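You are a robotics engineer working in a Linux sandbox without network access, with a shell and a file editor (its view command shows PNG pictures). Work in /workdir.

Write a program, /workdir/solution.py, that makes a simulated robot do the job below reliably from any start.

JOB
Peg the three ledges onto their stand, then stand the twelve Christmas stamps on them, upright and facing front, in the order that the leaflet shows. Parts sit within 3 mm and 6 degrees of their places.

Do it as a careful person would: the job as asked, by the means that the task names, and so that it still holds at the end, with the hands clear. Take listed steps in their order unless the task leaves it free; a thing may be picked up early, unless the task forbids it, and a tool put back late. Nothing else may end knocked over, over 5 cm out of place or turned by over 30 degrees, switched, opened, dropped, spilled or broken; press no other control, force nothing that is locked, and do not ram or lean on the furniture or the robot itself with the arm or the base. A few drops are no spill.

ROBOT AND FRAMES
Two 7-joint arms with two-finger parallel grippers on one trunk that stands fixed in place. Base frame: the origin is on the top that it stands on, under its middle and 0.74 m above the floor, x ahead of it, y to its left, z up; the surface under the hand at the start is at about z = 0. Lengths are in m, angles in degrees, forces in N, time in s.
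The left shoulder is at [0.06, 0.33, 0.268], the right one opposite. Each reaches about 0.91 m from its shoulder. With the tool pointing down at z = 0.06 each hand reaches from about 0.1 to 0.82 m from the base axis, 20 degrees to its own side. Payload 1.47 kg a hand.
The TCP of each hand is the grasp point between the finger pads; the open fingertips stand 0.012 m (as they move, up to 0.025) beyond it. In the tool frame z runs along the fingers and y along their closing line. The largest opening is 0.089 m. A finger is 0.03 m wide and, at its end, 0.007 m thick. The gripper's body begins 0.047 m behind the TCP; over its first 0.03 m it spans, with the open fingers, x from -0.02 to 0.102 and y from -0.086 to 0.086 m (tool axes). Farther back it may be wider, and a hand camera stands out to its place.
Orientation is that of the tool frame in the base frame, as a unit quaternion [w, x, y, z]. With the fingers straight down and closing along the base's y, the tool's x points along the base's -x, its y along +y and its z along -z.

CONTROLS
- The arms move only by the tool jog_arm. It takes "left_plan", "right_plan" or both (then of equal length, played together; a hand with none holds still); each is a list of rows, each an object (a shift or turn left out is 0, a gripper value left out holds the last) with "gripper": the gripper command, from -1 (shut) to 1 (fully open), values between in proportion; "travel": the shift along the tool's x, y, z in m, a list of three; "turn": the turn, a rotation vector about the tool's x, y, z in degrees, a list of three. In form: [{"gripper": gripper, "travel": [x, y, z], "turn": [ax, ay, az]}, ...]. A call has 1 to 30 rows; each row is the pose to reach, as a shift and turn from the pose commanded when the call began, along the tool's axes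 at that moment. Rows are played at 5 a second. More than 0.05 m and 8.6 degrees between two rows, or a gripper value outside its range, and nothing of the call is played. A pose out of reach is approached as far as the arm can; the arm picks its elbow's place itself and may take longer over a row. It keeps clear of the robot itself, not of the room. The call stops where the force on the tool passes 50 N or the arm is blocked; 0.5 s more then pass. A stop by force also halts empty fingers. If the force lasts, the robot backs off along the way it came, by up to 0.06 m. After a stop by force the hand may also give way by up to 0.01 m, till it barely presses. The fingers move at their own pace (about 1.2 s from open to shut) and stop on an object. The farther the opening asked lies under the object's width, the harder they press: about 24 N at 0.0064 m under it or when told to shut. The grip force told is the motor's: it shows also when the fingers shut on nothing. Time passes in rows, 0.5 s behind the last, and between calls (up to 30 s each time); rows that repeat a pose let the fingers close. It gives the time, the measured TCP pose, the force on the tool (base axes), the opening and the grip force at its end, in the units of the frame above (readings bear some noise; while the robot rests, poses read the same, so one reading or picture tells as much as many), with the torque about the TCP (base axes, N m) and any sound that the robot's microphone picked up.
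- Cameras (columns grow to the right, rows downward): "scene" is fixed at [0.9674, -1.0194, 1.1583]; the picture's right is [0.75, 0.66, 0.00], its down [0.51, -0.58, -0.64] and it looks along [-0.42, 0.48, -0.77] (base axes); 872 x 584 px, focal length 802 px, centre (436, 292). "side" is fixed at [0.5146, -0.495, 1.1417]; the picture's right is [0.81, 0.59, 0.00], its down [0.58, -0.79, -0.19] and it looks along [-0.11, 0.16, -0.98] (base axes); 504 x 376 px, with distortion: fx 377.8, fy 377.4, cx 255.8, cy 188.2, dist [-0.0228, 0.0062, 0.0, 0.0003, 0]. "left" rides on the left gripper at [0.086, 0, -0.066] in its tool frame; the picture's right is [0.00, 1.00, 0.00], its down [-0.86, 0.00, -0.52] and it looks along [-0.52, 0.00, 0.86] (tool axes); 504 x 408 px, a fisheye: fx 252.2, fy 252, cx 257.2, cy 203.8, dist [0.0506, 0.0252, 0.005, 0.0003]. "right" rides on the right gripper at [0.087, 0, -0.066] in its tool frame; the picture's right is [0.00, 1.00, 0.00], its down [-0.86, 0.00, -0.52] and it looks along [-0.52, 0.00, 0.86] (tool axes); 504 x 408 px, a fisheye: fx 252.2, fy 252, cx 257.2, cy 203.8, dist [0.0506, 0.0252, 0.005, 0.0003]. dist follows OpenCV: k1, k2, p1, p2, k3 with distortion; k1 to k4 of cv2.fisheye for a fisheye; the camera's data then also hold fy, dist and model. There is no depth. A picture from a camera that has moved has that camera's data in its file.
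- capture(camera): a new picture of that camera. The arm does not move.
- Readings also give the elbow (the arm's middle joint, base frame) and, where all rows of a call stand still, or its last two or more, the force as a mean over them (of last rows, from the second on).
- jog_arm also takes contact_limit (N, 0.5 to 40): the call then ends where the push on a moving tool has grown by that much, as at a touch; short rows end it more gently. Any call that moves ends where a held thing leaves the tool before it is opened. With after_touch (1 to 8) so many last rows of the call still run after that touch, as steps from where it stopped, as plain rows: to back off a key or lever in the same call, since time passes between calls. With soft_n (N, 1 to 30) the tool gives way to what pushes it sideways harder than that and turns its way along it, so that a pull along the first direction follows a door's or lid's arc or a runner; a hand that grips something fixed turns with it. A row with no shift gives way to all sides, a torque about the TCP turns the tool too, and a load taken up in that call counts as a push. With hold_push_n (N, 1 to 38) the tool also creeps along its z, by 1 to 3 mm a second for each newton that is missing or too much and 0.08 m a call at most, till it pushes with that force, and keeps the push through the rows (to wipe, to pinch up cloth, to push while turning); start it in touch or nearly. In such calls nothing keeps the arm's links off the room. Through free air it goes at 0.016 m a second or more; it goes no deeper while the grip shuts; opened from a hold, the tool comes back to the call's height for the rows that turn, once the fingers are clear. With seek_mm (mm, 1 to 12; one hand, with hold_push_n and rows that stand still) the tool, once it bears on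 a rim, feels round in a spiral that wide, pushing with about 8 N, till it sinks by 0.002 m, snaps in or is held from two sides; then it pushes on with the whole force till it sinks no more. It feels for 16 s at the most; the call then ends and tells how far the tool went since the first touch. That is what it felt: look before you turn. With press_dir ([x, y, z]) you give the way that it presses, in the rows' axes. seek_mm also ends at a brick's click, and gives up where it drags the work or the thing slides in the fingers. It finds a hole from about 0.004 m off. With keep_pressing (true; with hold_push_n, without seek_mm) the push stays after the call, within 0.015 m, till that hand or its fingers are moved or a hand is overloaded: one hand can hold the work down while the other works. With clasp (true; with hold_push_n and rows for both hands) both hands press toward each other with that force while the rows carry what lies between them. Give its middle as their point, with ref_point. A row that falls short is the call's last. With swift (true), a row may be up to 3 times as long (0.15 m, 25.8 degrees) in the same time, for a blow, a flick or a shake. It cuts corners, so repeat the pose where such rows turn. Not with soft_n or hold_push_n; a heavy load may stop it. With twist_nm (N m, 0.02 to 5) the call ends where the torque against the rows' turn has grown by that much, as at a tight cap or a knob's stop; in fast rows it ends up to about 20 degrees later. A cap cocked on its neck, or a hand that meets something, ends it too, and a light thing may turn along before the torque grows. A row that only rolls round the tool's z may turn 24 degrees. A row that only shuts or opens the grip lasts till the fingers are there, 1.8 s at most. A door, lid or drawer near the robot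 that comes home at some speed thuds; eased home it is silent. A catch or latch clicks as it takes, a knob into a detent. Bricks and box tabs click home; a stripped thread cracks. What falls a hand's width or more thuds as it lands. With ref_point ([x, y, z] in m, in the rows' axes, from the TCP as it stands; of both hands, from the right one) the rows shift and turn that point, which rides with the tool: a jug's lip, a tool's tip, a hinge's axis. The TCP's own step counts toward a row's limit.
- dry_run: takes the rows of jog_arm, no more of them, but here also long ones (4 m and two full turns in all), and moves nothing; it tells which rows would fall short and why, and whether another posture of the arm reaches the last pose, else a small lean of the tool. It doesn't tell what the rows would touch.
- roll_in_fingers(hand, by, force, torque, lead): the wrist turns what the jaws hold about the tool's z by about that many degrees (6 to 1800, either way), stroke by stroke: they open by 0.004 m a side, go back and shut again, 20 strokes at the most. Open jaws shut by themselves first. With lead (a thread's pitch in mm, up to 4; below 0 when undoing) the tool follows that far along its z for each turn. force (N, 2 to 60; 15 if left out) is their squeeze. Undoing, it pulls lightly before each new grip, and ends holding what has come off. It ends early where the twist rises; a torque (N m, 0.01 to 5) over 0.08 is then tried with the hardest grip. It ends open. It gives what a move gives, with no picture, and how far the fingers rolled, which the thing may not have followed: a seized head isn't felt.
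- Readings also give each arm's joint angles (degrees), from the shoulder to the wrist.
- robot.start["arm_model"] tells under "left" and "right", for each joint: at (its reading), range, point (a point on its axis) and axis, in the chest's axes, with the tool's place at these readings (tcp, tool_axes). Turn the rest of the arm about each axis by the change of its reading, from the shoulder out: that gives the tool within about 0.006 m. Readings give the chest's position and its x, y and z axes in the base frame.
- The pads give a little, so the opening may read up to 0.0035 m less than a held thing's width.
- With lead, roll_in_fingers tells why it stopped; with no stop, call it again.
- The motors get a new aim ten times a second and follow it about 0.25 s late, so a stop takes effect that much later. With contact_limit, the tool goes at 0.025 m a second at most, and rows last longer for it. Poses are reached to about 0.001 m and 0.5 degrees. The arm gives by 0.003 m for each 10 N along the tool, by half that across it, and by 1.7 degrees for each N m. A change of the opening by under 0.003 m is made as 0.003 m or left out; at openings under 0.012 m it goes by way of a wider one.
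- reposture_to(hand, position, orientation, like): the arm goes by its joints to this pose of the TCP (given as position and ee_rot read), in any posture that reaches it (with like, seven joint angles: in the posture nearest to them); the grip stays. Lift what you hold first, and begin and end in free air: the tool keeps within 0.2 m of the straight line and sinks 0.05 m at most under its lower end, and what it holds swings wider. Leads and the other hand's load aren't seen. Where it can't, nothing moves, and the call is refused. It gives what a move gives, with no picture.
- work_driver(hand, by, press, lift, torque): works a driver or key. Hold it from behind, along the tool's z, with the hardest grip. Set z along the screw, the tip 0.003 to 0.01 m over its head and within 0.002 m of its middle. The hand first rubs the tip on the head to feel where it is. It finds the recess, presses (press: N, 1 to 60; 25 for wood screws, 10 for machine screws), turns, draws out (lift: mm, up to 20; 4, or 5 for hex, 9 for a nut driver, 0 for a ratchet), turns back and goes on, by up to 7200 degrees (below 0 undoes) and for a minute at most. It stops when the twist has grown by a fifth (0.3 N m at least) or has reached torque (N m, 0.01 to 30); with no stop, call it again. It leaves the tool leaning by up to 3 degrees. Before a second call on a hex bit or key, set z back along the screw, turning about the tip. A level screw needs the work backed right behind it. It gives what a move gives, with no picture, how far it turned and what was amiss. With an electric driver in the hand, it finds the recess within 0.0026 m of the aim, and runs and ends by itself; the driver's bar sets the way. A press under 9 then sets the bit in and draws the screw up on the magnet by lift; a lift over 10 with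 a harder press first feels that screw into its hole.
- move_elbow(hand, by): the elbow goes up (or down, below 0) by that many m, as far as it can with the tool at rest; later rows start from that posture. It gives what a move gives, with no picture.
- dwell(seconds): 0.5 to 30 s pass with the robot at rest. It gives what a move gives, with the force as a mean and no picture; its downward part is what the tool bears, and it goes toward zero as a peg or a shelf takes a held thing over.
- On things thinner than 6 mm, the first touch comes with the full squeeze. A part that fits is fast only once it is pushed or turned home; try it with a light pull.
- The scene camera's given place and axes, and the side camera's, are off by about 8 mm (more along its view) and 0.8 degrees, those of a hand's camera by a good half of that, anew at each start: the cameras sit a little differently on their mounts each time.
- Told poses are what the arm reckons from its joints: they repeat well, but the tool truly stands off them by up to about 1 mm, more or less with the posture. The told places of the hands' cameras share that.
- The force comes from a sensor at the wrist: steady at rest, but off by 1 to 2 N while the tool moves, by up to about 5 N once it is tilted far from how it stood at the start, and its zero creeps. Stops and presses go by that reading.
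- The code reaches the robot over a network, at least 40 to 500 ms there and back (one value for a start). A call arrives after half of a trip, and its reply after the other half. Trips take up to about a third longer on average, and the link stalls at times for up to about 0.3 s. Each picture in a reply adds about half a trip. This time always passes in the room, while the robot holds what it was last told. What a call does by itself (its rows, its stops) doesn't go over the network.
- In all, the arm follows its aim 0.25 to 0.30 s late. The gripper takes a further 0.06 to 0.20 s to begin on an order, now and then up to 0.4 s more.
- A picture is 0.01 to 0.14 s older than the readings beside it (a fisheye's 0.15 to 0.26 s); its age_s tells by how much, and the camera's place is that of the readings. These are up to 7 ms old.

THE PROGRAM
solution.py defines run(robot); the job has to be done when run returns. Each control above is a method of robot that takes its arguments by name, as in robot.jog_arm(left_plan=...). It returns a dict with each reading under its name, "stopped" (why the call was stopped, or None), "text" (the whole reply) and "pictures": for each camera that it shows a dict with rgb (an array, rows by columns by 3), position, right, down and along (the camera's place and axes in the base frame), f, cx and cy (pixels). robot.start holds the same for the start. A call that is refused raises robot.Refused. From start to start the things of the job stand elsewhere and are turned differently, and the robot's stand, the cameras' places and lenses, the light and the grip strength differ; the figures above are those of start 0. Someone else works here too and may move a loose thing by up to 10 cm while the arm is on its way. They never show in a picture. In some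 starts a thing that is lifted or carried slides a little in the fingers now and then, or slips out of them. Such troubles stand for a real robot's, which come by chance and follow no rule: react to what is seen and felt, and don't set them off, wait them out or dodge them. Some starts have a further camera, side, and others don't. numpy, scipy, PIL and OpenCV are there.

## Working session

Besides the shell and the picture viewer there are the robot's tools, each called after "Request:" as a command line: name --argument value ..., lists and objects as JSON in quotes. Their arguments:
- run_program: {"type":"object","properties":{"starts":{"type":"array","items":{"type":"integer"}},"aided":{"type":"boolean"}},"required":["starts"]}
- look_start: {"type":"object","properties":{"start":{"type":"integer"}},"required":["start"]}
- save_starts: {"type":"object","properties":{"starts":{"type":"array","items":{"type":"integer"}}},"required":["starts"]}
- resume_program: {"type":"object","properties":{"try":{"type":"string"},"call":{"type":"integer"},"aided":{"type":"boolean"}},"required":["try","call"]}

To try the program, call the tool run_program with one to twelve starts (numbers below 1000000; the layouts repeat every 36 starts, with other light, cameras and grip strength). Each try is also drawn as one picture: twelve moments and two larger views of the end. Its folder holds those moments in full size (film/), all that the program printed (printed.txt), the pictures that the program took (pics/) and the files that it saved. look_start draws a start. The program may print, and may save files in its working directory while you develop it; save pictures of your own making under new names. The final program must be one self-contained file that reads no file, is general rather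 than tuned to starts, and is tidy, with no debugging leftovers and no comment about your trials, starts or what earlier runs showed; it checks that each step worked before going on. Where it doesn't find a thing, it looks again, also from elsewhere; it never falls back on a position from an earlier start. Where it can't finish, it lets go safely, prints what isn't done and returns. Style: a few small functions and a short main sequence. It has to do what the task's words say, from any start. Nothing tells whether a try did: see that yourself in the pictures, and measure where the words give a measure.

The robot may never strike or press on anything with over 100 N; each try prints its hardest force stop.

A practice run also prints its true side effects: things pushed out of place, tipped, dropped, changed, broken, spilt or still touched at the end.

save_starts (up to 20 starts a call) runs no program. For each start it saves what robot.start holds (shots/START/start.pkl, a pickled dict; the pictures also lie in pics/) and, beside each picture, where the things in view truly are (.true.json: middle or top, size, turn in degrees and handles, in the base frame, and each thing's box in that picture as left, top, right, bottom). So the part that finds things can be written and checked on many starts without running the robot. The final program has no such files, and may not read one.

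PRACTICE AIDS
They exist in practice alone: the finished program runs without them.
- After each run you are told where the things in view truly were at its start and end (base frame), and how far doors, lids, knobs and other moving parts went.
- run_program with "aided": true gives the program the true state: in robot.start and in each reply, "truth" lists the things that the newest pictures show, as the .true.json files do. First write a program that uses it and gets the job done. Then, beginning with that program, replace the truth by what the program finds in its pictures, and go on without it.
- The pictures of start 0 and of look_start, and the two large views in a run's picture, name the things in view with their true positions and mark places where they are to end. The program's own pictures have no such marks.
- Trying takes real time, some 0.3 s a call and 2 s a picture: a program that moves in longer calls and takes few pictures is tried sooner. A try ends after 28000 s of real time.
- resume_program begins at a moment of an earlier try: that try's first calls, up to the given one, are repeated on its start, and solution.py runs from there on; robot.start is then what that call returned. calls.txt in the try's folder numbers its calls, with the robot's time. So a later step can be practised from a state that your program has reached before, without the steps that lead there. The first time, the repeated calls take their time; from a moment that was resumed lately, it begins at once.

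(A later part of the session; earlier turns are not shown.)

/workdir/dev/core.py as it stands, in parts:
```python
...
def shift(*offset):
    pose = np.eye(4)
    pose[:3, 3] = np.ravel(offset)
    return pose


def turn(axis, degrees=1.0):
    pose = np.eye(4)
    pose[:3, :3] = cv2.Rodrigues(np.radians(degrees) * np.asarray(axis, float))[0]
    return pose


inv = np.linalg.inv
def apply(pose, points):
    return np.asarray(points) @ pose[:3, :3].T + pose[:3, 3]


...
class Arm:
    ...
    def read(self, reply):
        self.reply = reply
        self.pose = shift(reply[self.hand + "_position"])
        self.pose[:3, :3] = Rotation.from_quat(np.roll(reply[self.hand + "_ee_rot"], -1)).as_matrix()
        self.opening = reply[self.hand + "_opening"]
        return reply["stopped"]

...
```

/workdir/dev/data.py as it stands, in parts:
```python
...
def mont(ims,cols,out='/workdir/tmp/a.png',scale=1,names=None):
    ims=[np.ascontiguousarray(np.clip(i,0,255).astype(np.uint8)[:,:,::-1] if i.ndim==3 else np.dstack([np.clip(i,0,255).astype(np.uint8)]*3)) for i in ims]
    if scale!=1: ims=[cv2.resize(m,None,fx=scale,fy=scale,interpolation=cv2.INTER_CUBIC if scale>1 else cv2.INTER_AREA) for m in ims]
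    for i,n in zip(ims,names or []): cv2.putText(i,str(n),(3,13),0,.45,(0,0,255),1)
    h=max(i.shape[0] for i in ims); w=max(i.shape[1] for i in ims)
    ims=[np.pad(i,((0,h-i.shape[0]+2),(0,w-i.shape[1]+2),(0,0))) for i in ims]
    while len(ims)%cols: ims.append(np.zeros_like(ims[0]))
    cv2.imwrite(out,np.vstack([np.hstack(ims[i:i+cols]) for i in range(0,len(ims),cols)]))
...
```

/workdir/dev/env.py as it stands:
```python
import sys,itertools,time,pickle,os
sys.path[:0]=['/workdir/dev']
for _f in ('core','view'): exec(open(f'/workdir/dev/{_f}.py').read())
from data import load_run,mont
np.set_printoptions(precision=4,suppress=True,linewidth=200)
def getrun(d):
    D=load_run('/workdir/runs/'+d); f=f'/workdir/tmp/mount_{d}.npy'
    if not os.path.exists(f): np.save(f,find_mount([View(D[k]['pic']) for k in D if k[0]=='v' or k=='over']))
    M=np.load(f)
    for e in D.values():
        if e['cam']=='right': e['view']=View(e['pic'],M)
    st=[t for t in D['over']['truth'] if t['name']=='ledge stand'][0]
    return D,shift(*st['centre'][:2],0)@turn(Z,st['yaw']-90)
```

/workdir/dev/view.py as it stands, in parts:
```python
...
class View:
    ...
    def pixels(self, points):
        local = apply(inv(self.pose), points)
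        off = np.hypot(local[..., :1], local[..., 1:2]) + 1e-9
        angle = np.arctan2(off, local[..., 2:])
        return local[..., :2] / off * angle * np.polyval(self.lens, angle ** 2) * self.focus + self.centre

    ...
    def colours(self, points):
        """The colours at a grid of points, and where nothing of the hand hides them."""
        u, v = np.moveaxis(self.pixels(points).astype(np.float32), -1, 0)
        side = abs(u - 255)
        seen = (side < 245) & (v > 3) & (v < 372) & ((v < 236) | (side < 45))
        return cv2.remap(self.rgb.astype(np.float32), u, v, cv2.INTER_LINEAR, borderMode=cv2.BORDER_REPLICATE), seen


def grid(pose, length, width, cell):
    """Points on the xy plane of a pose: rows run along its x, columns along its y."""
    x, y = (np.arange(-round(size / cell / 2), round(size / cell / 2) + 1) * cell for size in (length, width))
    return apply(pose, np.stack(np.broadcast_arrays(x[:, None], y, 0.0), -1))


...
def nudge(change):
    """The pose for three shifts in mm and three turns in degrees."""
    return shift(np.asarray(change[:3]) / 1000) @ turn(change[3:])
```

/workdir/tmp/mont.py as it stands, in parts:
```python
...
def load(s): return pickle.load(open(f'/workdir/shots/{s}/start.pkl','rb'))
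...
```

View /workdir/tmp/a.png

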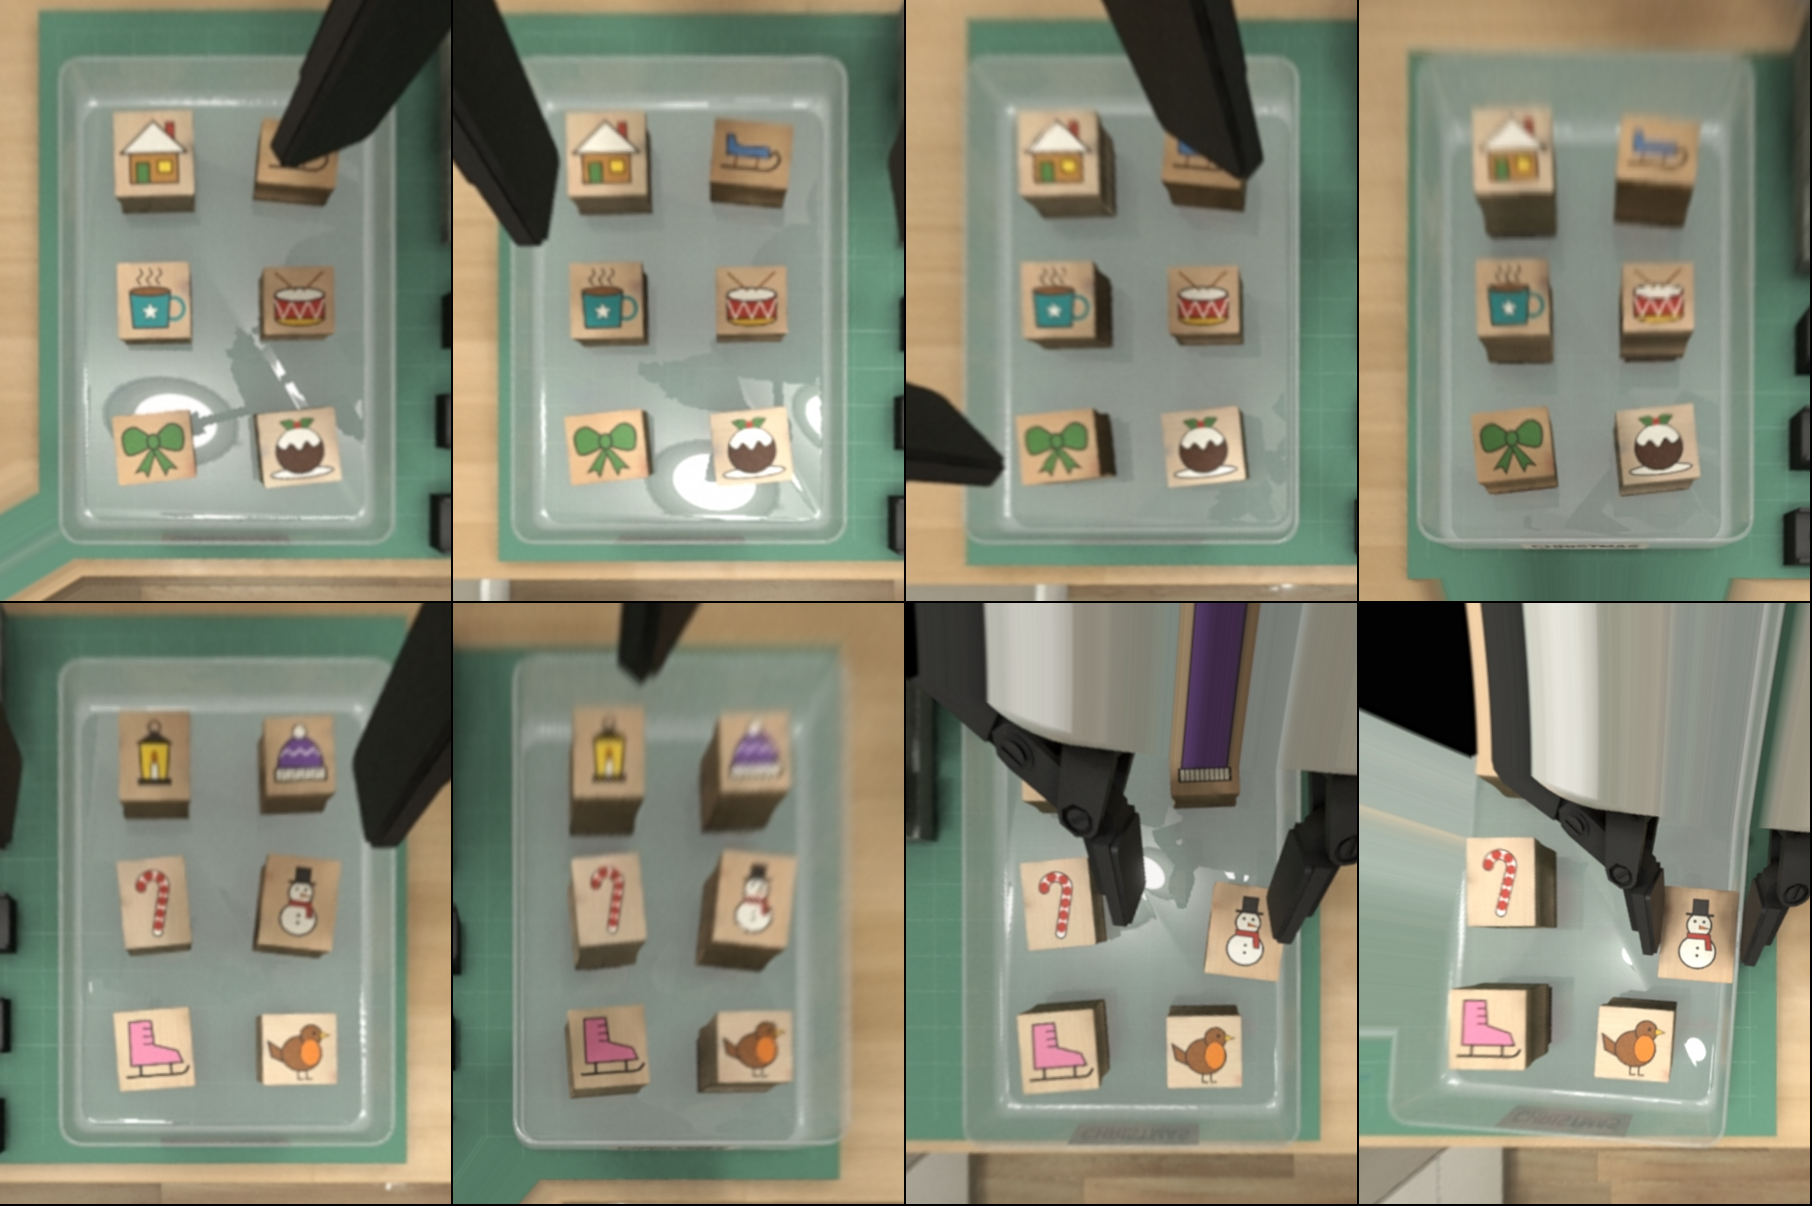

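```bash
cd /workdir; cat > tmp/t2.py <<'E'
exec(open('/workdir/dev/env.py').read())
STEPS=[(-0.053,0.117),(0.001,0.072),(0.055,0.027)]
D,S=getrun('009_start21'); print(list(D)[:45])
ims=[];names=[]
for k in ('over','v0','v7','v8','L20_f','L21_d','L21_f','L1_view','L0_view','S000_c','S110_c','S220_c','end'):
    if k not in D: continue
    for sy in (-1,1):
        for x,z in STEPS:
            c,seen=D[k]['view'].colours(grid(S@shift(x,sy*0.15,z+0.0075),0.04,0.04,0.0003)); c=255*(c/255)**0.7; c[67,67]=255,0,0; c[~seen]*=0.6; ims.append(c); names.append(k)
mont(ims,12,names=names)
E
python tmp/t2.py
```

```text
['over', 'v0', 'v1', 'v2', 'v3', 'v4', 'v5', 'v6', 'v7', 'v8', 'v9', 'v10', 'v11', 'L2_view', 'L20_a', 'L20_a2', 'x', 'L21_a', 'L21_a2', 'L21_b', 'L21_c', 'L21_d', 'L21_e', 'L21_f', 'L1_view', 'L10_a', 'L10_a2', 'L10_b', 'L10_c', 'L10_d', 'L10_e', 'L10_f', 'L0_view', 'L00_a', 'L00_a2', 'L00_b', 'L00_c', 'L00_d', 'drop', 'drop2', 'L01_a', 'L01_a2', 'L01_b', 'L01_c', 'L01_d']
```

View /workdir/tmp/a.png

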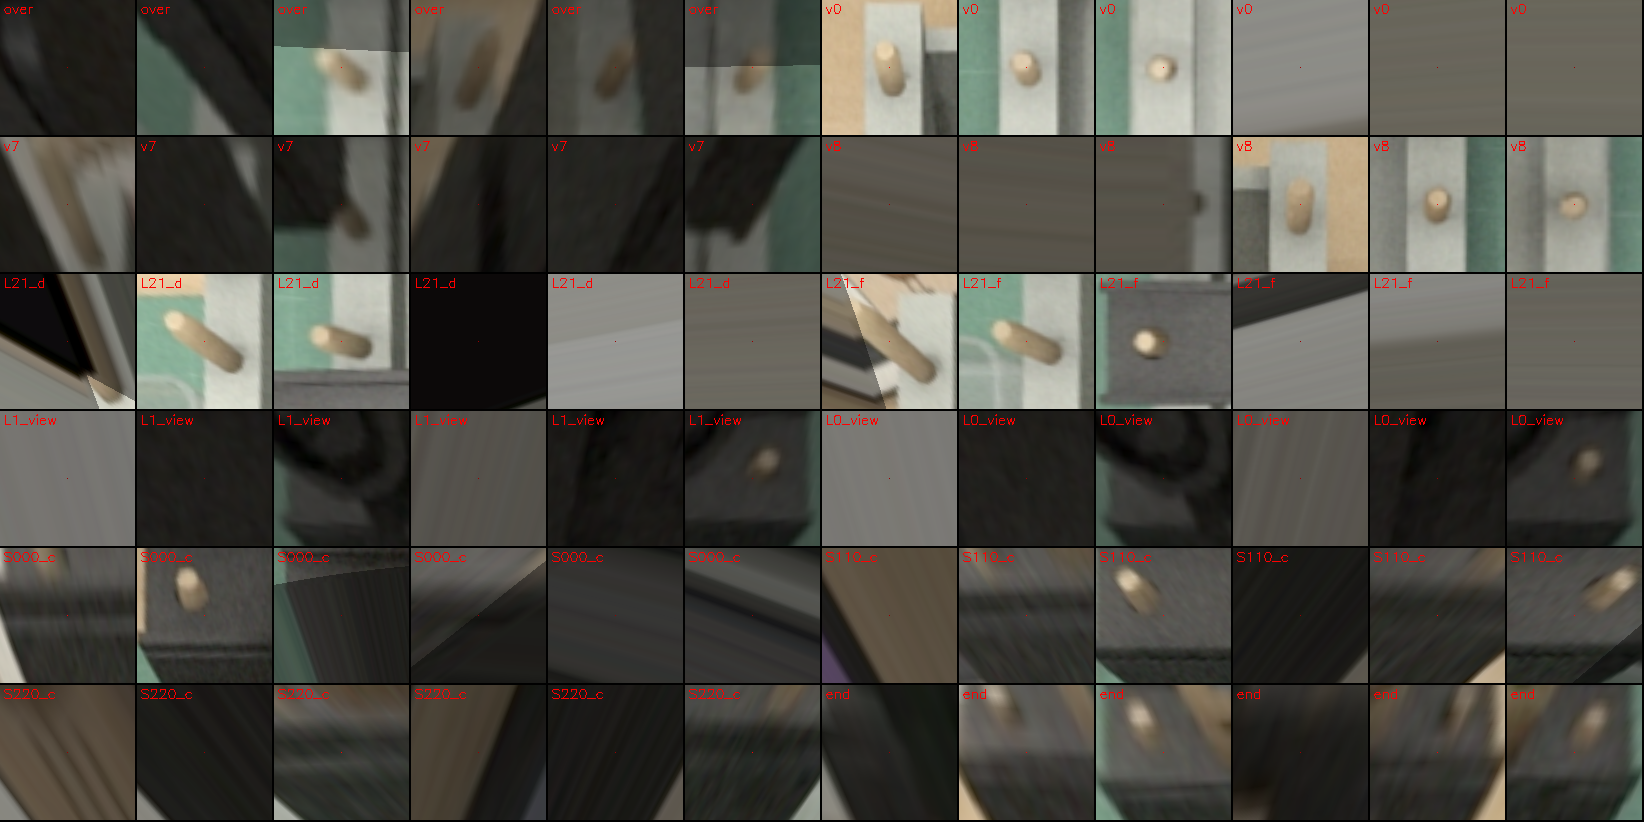

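```bash
cd /workdir; cat > tmp/t3.py <<'E'
exec(open('/workdir/dev/env.py').read())
ims=[]
for d in ('009_start34','009_start15','009_start21'):
    D,S=getrun(d); ims+=[D[k]['pic']['rgb'] for k in ('v5','v6','v4')]
mont(ims,3,scale=1.1)
from pickle import load
for s in range(0,36,3):
    r=load(open(f'/workdir/shots/{s}/start.pkl','rb')); print(s,r['left_position'],r['left_joint angles'],r['right_position'],r['right_joint angles'],r['chest position'])
E
python tmp/t3.py
```

```text
0 [0.4627, -0.0045, 0.3345] [31.1, 9.2, 9.7, 88.5, -1.6, 82.5, -139.2] [0.3325, -0.4805, 0.2968] [-58.3, -36.4, 22.3, 135.2, 13.1, 79.3, 137.4] [0.0001, 0.0001, 0.2681]
3 [0.4626, -0.0072, 0.3726] [31.6, 10.8, 9.7, 80.1, -1.8, 89.3, -138.8] [0.4094, -0.4925, 0.2814] [-68.4, -23.1, 37.1, 125.9, 14.3, 73.4, 142.1] [0.0, -0.0001, 0.2679]
6 [0.3912, -0.0206, 0.3616] [39.2, 1.1, 7.5, 93.7, -0.1, 85.1, -133.2] [0.2185, -0.6979, 0.3386] [-63.6, -15.2, -2.6, 114.5, -0.7, 80.6, 113.9] [0.0001, 0.0, 0.268]
9 [0.3194, -0.0299, 0.3715] [33.6, -6.6, 19.1, 100.2, 2.1, 86.0, -127.5] [0.3636, -0.3896, 0.3736] [-55.9, -38.6, 28.9, 121.3, 17.6, 93.5, 148.6] [-0.0, 0.0002, 0.2681]
12 [0.3891, -0.0432, 0.3126] [43.6, 3.5, 5.1, 98.9, -0.3, 77.6, -131.2] [0.4021, -0.4991, 0.305] [-68.7, -24.0, 35.1, 123.0, 13.9, 77.4, 140.9] [0.0001, -0.0, 0.2681]
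15 [0.3858, -0.0702, 0.357] [48.3, 8.0, 2.9, 86.2, -0.4, 85.8, -128.8] [0.4119, -0.4903, 0.2982] [-67.6, -23.0, 36.3, 123.1, 13.6, 76.1, 143.0] [0.0, -0.0001, 0.2682]
18 [0.3898, -0.0399, 0.3024] [44.1, 3.1, 4.3, 101.1, -0.3, 75.8, -131.5] [0.1868, -0.7107, 0.3011] [-70.8, -15.3, -0.7, 120.8, -0.2, 74.4, 108.6] [-0.0001, 0.0, 0.268]
21 [0.3183, -0.0359, 0.3778] [35.8, -5.4, 17.8, 98.1, 1.7, 87.1, -126.6] [0.3702, -0.5409, 0.363] [-54.6, -20.6, 16.3, 114.4, 5.7, 85.4, 140.2] [-0.0001, -0.0, 0.268]
24 [0.3839, -0.0757, 0.3751] [48.3, 9.5, 3.5, 81.2, -0.5, 89.4, -128.3] [0.3661, -0.4261, 0.3352] [-51.9, -34.8, 24.7, 127.2, 14.0, 85.2, 147.7] [-0.0, 0.0002, 0.2677]
27 [0.462, 0.027, 0.3117] [27.9, 4.7, 9.6, 97.6, -0.8, 77.7, -142.4] [0.4315, -0.4632, 0.2949] [-71.6, -23.9, 43.6, 122.2, 16.8, 76.1, 145.3] [-0.0001, 0.0002, 0.2679]
30 [0.4623, -0.0207, 0.2749] [25.2, 11.5, 17.7, 95.6, -3.6, 73.5, -136.4] [0.3783, -0.3991, 0.3713] [-57.1, -35.5, 30.3, 119.7, 17.1, 91.7, 149.0] [-0.0, -0.0001, 0.2679]
33 [0.5188, -0.0001, 0.2725] [16.2, 18.8, 23.8, 87.2, -7.7, 75.6, -139.2] [0.3862, -0.4697, 0.3438] [-62.2, -28.5, 29.6, 120.7, 13.7, 84.7, 143.0] [0.0001, -0.0, 0.268]
```

View /workdir/tmp/a.png

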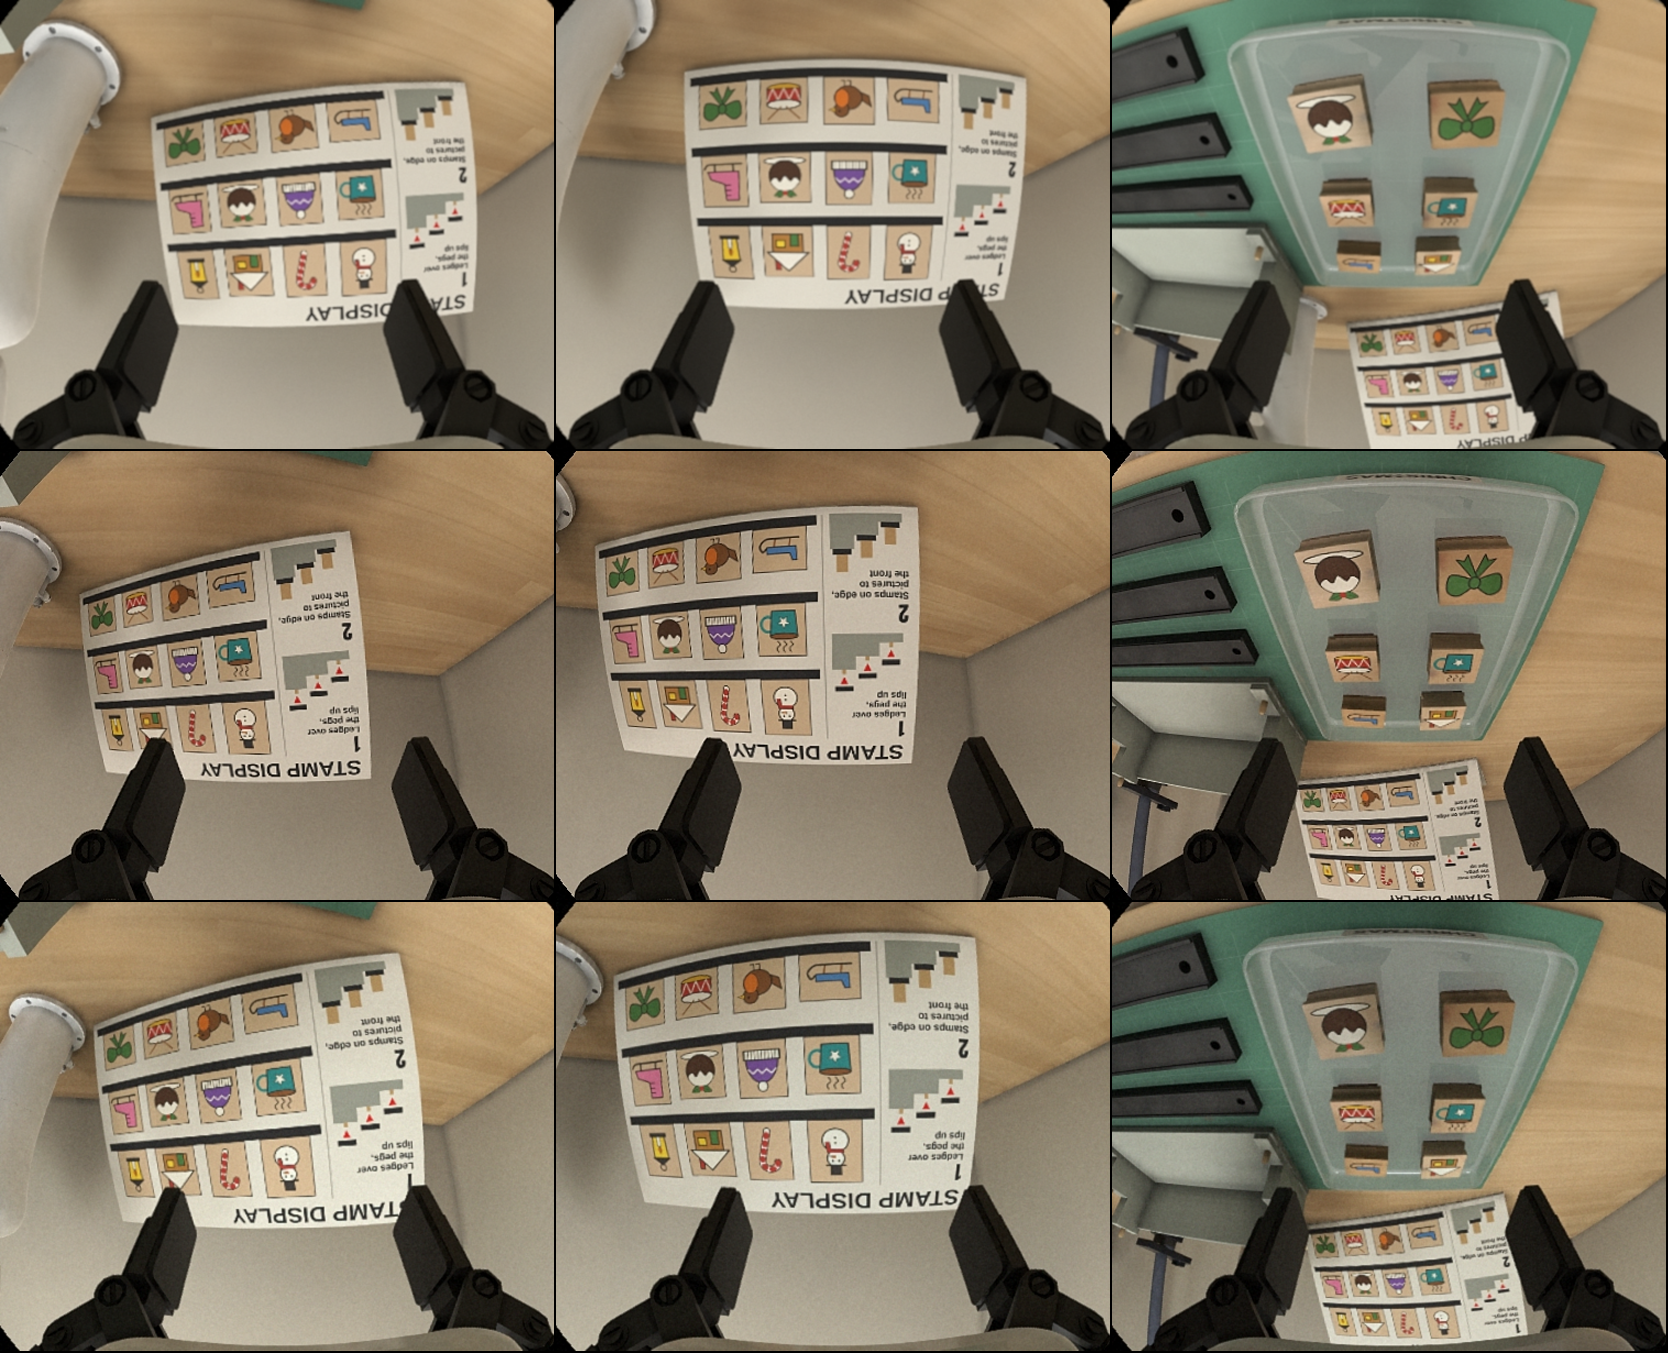

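```bash
cd /workdir; cat > dev/leaf.py <<'E'


def warmth(colours):
    """Redder than blue: high on wood, whatever the light."""
    return (colours[..., 0] - colours[..., 2]) / (colours[..., 0] + colours[..., 2] + 10)


def patches(mask):
    """The outlines of the patches of a mask, as (row, column) points."""
    outlines = cv2.findContours(mask.astype(np.uint8), cv2.RETR_EXTERNAL, cv2.CHAIN_APPROX_NONE)[0]
    return [outline[:, 0, ::-1] for outline in outlines]


def opened(mask, size):
    return cv2.morphologyEx(mask.astype(np.uint8), cv2.MORPH_OPEN, np.ones((size, size)))


BAR_LENGTH, BAR_PITCH, DRAWN_SCALE = 0.302, 0.085, 1.3


def find_leaflet(view):
    """The pose of the leaflet's middle bar (x down the sheet), from the ends of its three bars."""
    guess = view.pose @ turn(X, 15) @ shift(0, 0, 0.27) @ turn(Z, -90) @ turn(X, 180)
    points = grid(guess, 0.45, 0.8, 0.001)
    colours, seen = view.colours(points)
    grey = colours.max(2)
    ends = []
    for outline in patches(opened(seen & (grey < 0.55 * cv2.morphologyEx(grey, cv2.MORPH_CLOSE, np.ones((25, 25)))), 4)):
        middle, sides, _ = cv2.minAreaRect(outline)
        if max(sides) > 150 and min(sides) < 22:
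            left, right = outline[:, 1].min(), outline[:, 1].max()
            line = np.polyfit(outline[:, 1], outline[:, 0], 1)
            ends.append([(np.polyval(line, column), column, 0) for column in (left - 0.5, right + 0.5)])
    if len(ends) != 3:
        return None
    ends = np.reshape(sorted(ends), (6, 3)) * 0.001 + apply(inv(guess), points[0, 0])
    drawn = [(x * BAR_PITCH, y * BAR_LENGTH / 2, 0) for x in (-1, 0, 1) for y in (-1, 1)]
    fit = least_squares(lambda change: (view.pixels(apply(guess @ nudge(change), drawn)) - view.pixels(apply(guess, ends))).ravel(), np.zeros(6))
    print('leaflet',np.round(fit.x,1),np.round(fit.fun,1))
    return guess @ nudge(fit.x) if abs(fit.fun).max() < 3 else None


def read_tiles(view, sheet):
    rows = []
    for row in range(3):
        points = grid(sheet @ shift((row - 1) * BAR_PITCH - 0.042, 0, 0), 0.076, BAR_LENGTH, 0.0005)
        colours, seen = view.colours(points)
        tan = warmth(colours)
        paper = np.percentile(tan, 20)
        tiles = sorted((o for o in patches(opened(tan > paper + 0.05, 3)) if np.ptp(o, axis=0).min() > 60), key=lambda o: o[0, 1])
        rows.append([(points[tuple(o.min(0))], points[tuple(o.max(0))], np.ptp(o, axis=0)*0.5) for o in tiles])
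        DBG.extend([colours,128+(tan-paper)*600])
    return rows
DBG=[]
E
cat > tmp/t4.py <<'E'
exec(open('/workdir/dev/env.py').read()); exec(open('/workdir/dev/leaf.py').read())
SZ=np.array([(44,54),(40,52),(47,50),(42,53),(43,45),(41,46),(46,44),(45,47),(47,38),(44,42),(42,40),(46,41)])
for d in ('009_start34','009_start15','009_start21'):
    D,S=getrun(d)
    for k in ('v5','v6'):
        v=D[k]['view']; sh=find_leaflet(v)
        if sh is None: print(d,k,None); continue
        print(d,k,(inv(S)@sh)[:3,2:].T.ravel())
        if k=='v6':
            R=read_tiles(v,sh); print([len(r) for r in R])
            if sum(map(len,R))==12:
                s=np.array([t[2][::-1] for r in R for t in r]); print(np.round(s/1.3-SZ,1).T)
                print(np.round([apply(inv(sh),(t[0]+t[1])/2)[1]*1000 for r in R for t in r],1),np.round([apply(inv(sh),t[1])[0]*1000 for r in R for t in r],1))
mont(DBG,2,scale=1.3)
E
python tmp/t4.py
```

```text
leaflet [-25.5  21.3 -70.5  -7.9   8.6   5.7] [-0.  -0.1 -0.1 -0.2 -0.2 -0.1 -0.1  0.1  0.4  0.   0.   0.3]
009_start34 v5 [ 0.818   0.2902  0.4966 -0.2594 -0.3622  0.09  ]
leaflet [  6.7  27.1 -44.9   0.7   1.6   0.1] [ 0.1 -0.3 -0.1 -0.3  0.1  0.1 -0.1  0.   0.1  0.1 -0.1  0.3]
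009_start34 v6 [ 0.819   0.2883  0.496  -0.2604 -0.3628  0.0891]
[4, 4, 4]
[[-0.2  0.  -0.1 -0.1  0.1 -0.2  0.2  0.   0.3 -0.2  0.3  0.5]
 [ 1.4  1.1  1.2  1.2  1.2  1.3  1.4  1.8  1.6  1.5  1.5  1.7]]
[-111.   -38.    35.5  108.8 -111.   -38.    35.5  108.8 -111.7  -38.    35.5  108.8] [-90.  -90.5 -90.  -90.   -5.   -5.   -4.5  -4.5  81.   81.   81.   81. ]
leaflet [-44.2 168.7 -85.  -10.3   9.    6.9] [-0.   0.  -0.1 -0.1  0.1  0.   0.   0.  -0.1 -0.  -0.   0.1]
009_start15 v5 [ 0.8037  0.3258  0.4979 -0.307  -0.2159  0.0917]
leaflet [  4.4 175.  -37.2  -1.9   2.2   1.1] [ 0.1 -0.   0.1  0.1 -0.   0.1 -0.2 -0.1 -0.2 -0.   0.1 -0.1]
009_start15 v6 [ 0.8059  0.3243  0.4954 -0.3067 -0.2165  0.0918]
[4, 4, 4]
[[0.6 0.4 0.3 1.1 0.5 0.5 0.5 1.2 0.3 0.6 1.8 1.3]
 [1.  1.5 1.5 1.6 1.2 1.7 1.8 1.8 2.4 1.8 1.9 2.1]]
[-110.5  -37.7   35.3  108.5 -110.3  -37.5   35.3  109.  -110.2  -37.5   35.   108.8] [-89.5 -89.5 -89.5 -89.5  -5.   -4.5  -4.5  -4.5  81.   80.5  80.5  81. ]
leaflet [-17.5 117.3 -58.1 -11.1   8.3   7.6] [-0.3 -0.1  0.  -0.   0.  -0.  -0.   0.1  0.3 -0.1 -0.1  0.2]
009_start21 v5 [ 0.7916  0.3467  0.5031 -0.258  -0.2569  0.0904]
leaflet [ 21.  118.4 -14.5  -3.    1.9   1.9] [ 0.   0.   0.  -0.1 -0.  -0.1 -0.  -0.   0.   0.1 -0.   0.1]
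009_start21 v6 [ 0.7954  0.3483  0.496  -0.2578 -0.2567  0.0907]
[4, 4, 4]
[[-0.2  0.   0.3  0.7  0.1  0.5  0.9  0.8  0.3  0.6  1.1  0.9]
 [ 0.6  1.1  1.2  0.8  0.8  1.7  1.8  1.8  1.6  1.8  1.9  1.7]]
[-110.5  -37.5   35.3  108.3 -110.5  -37.5   35.5  108.3 -110.3  -37.5   35.5  108.5] [-90.  -90.  -89.5 -90.   -5.   -4.5  -4.5  -4.5  80.5  80.5  81.   80.5]
```

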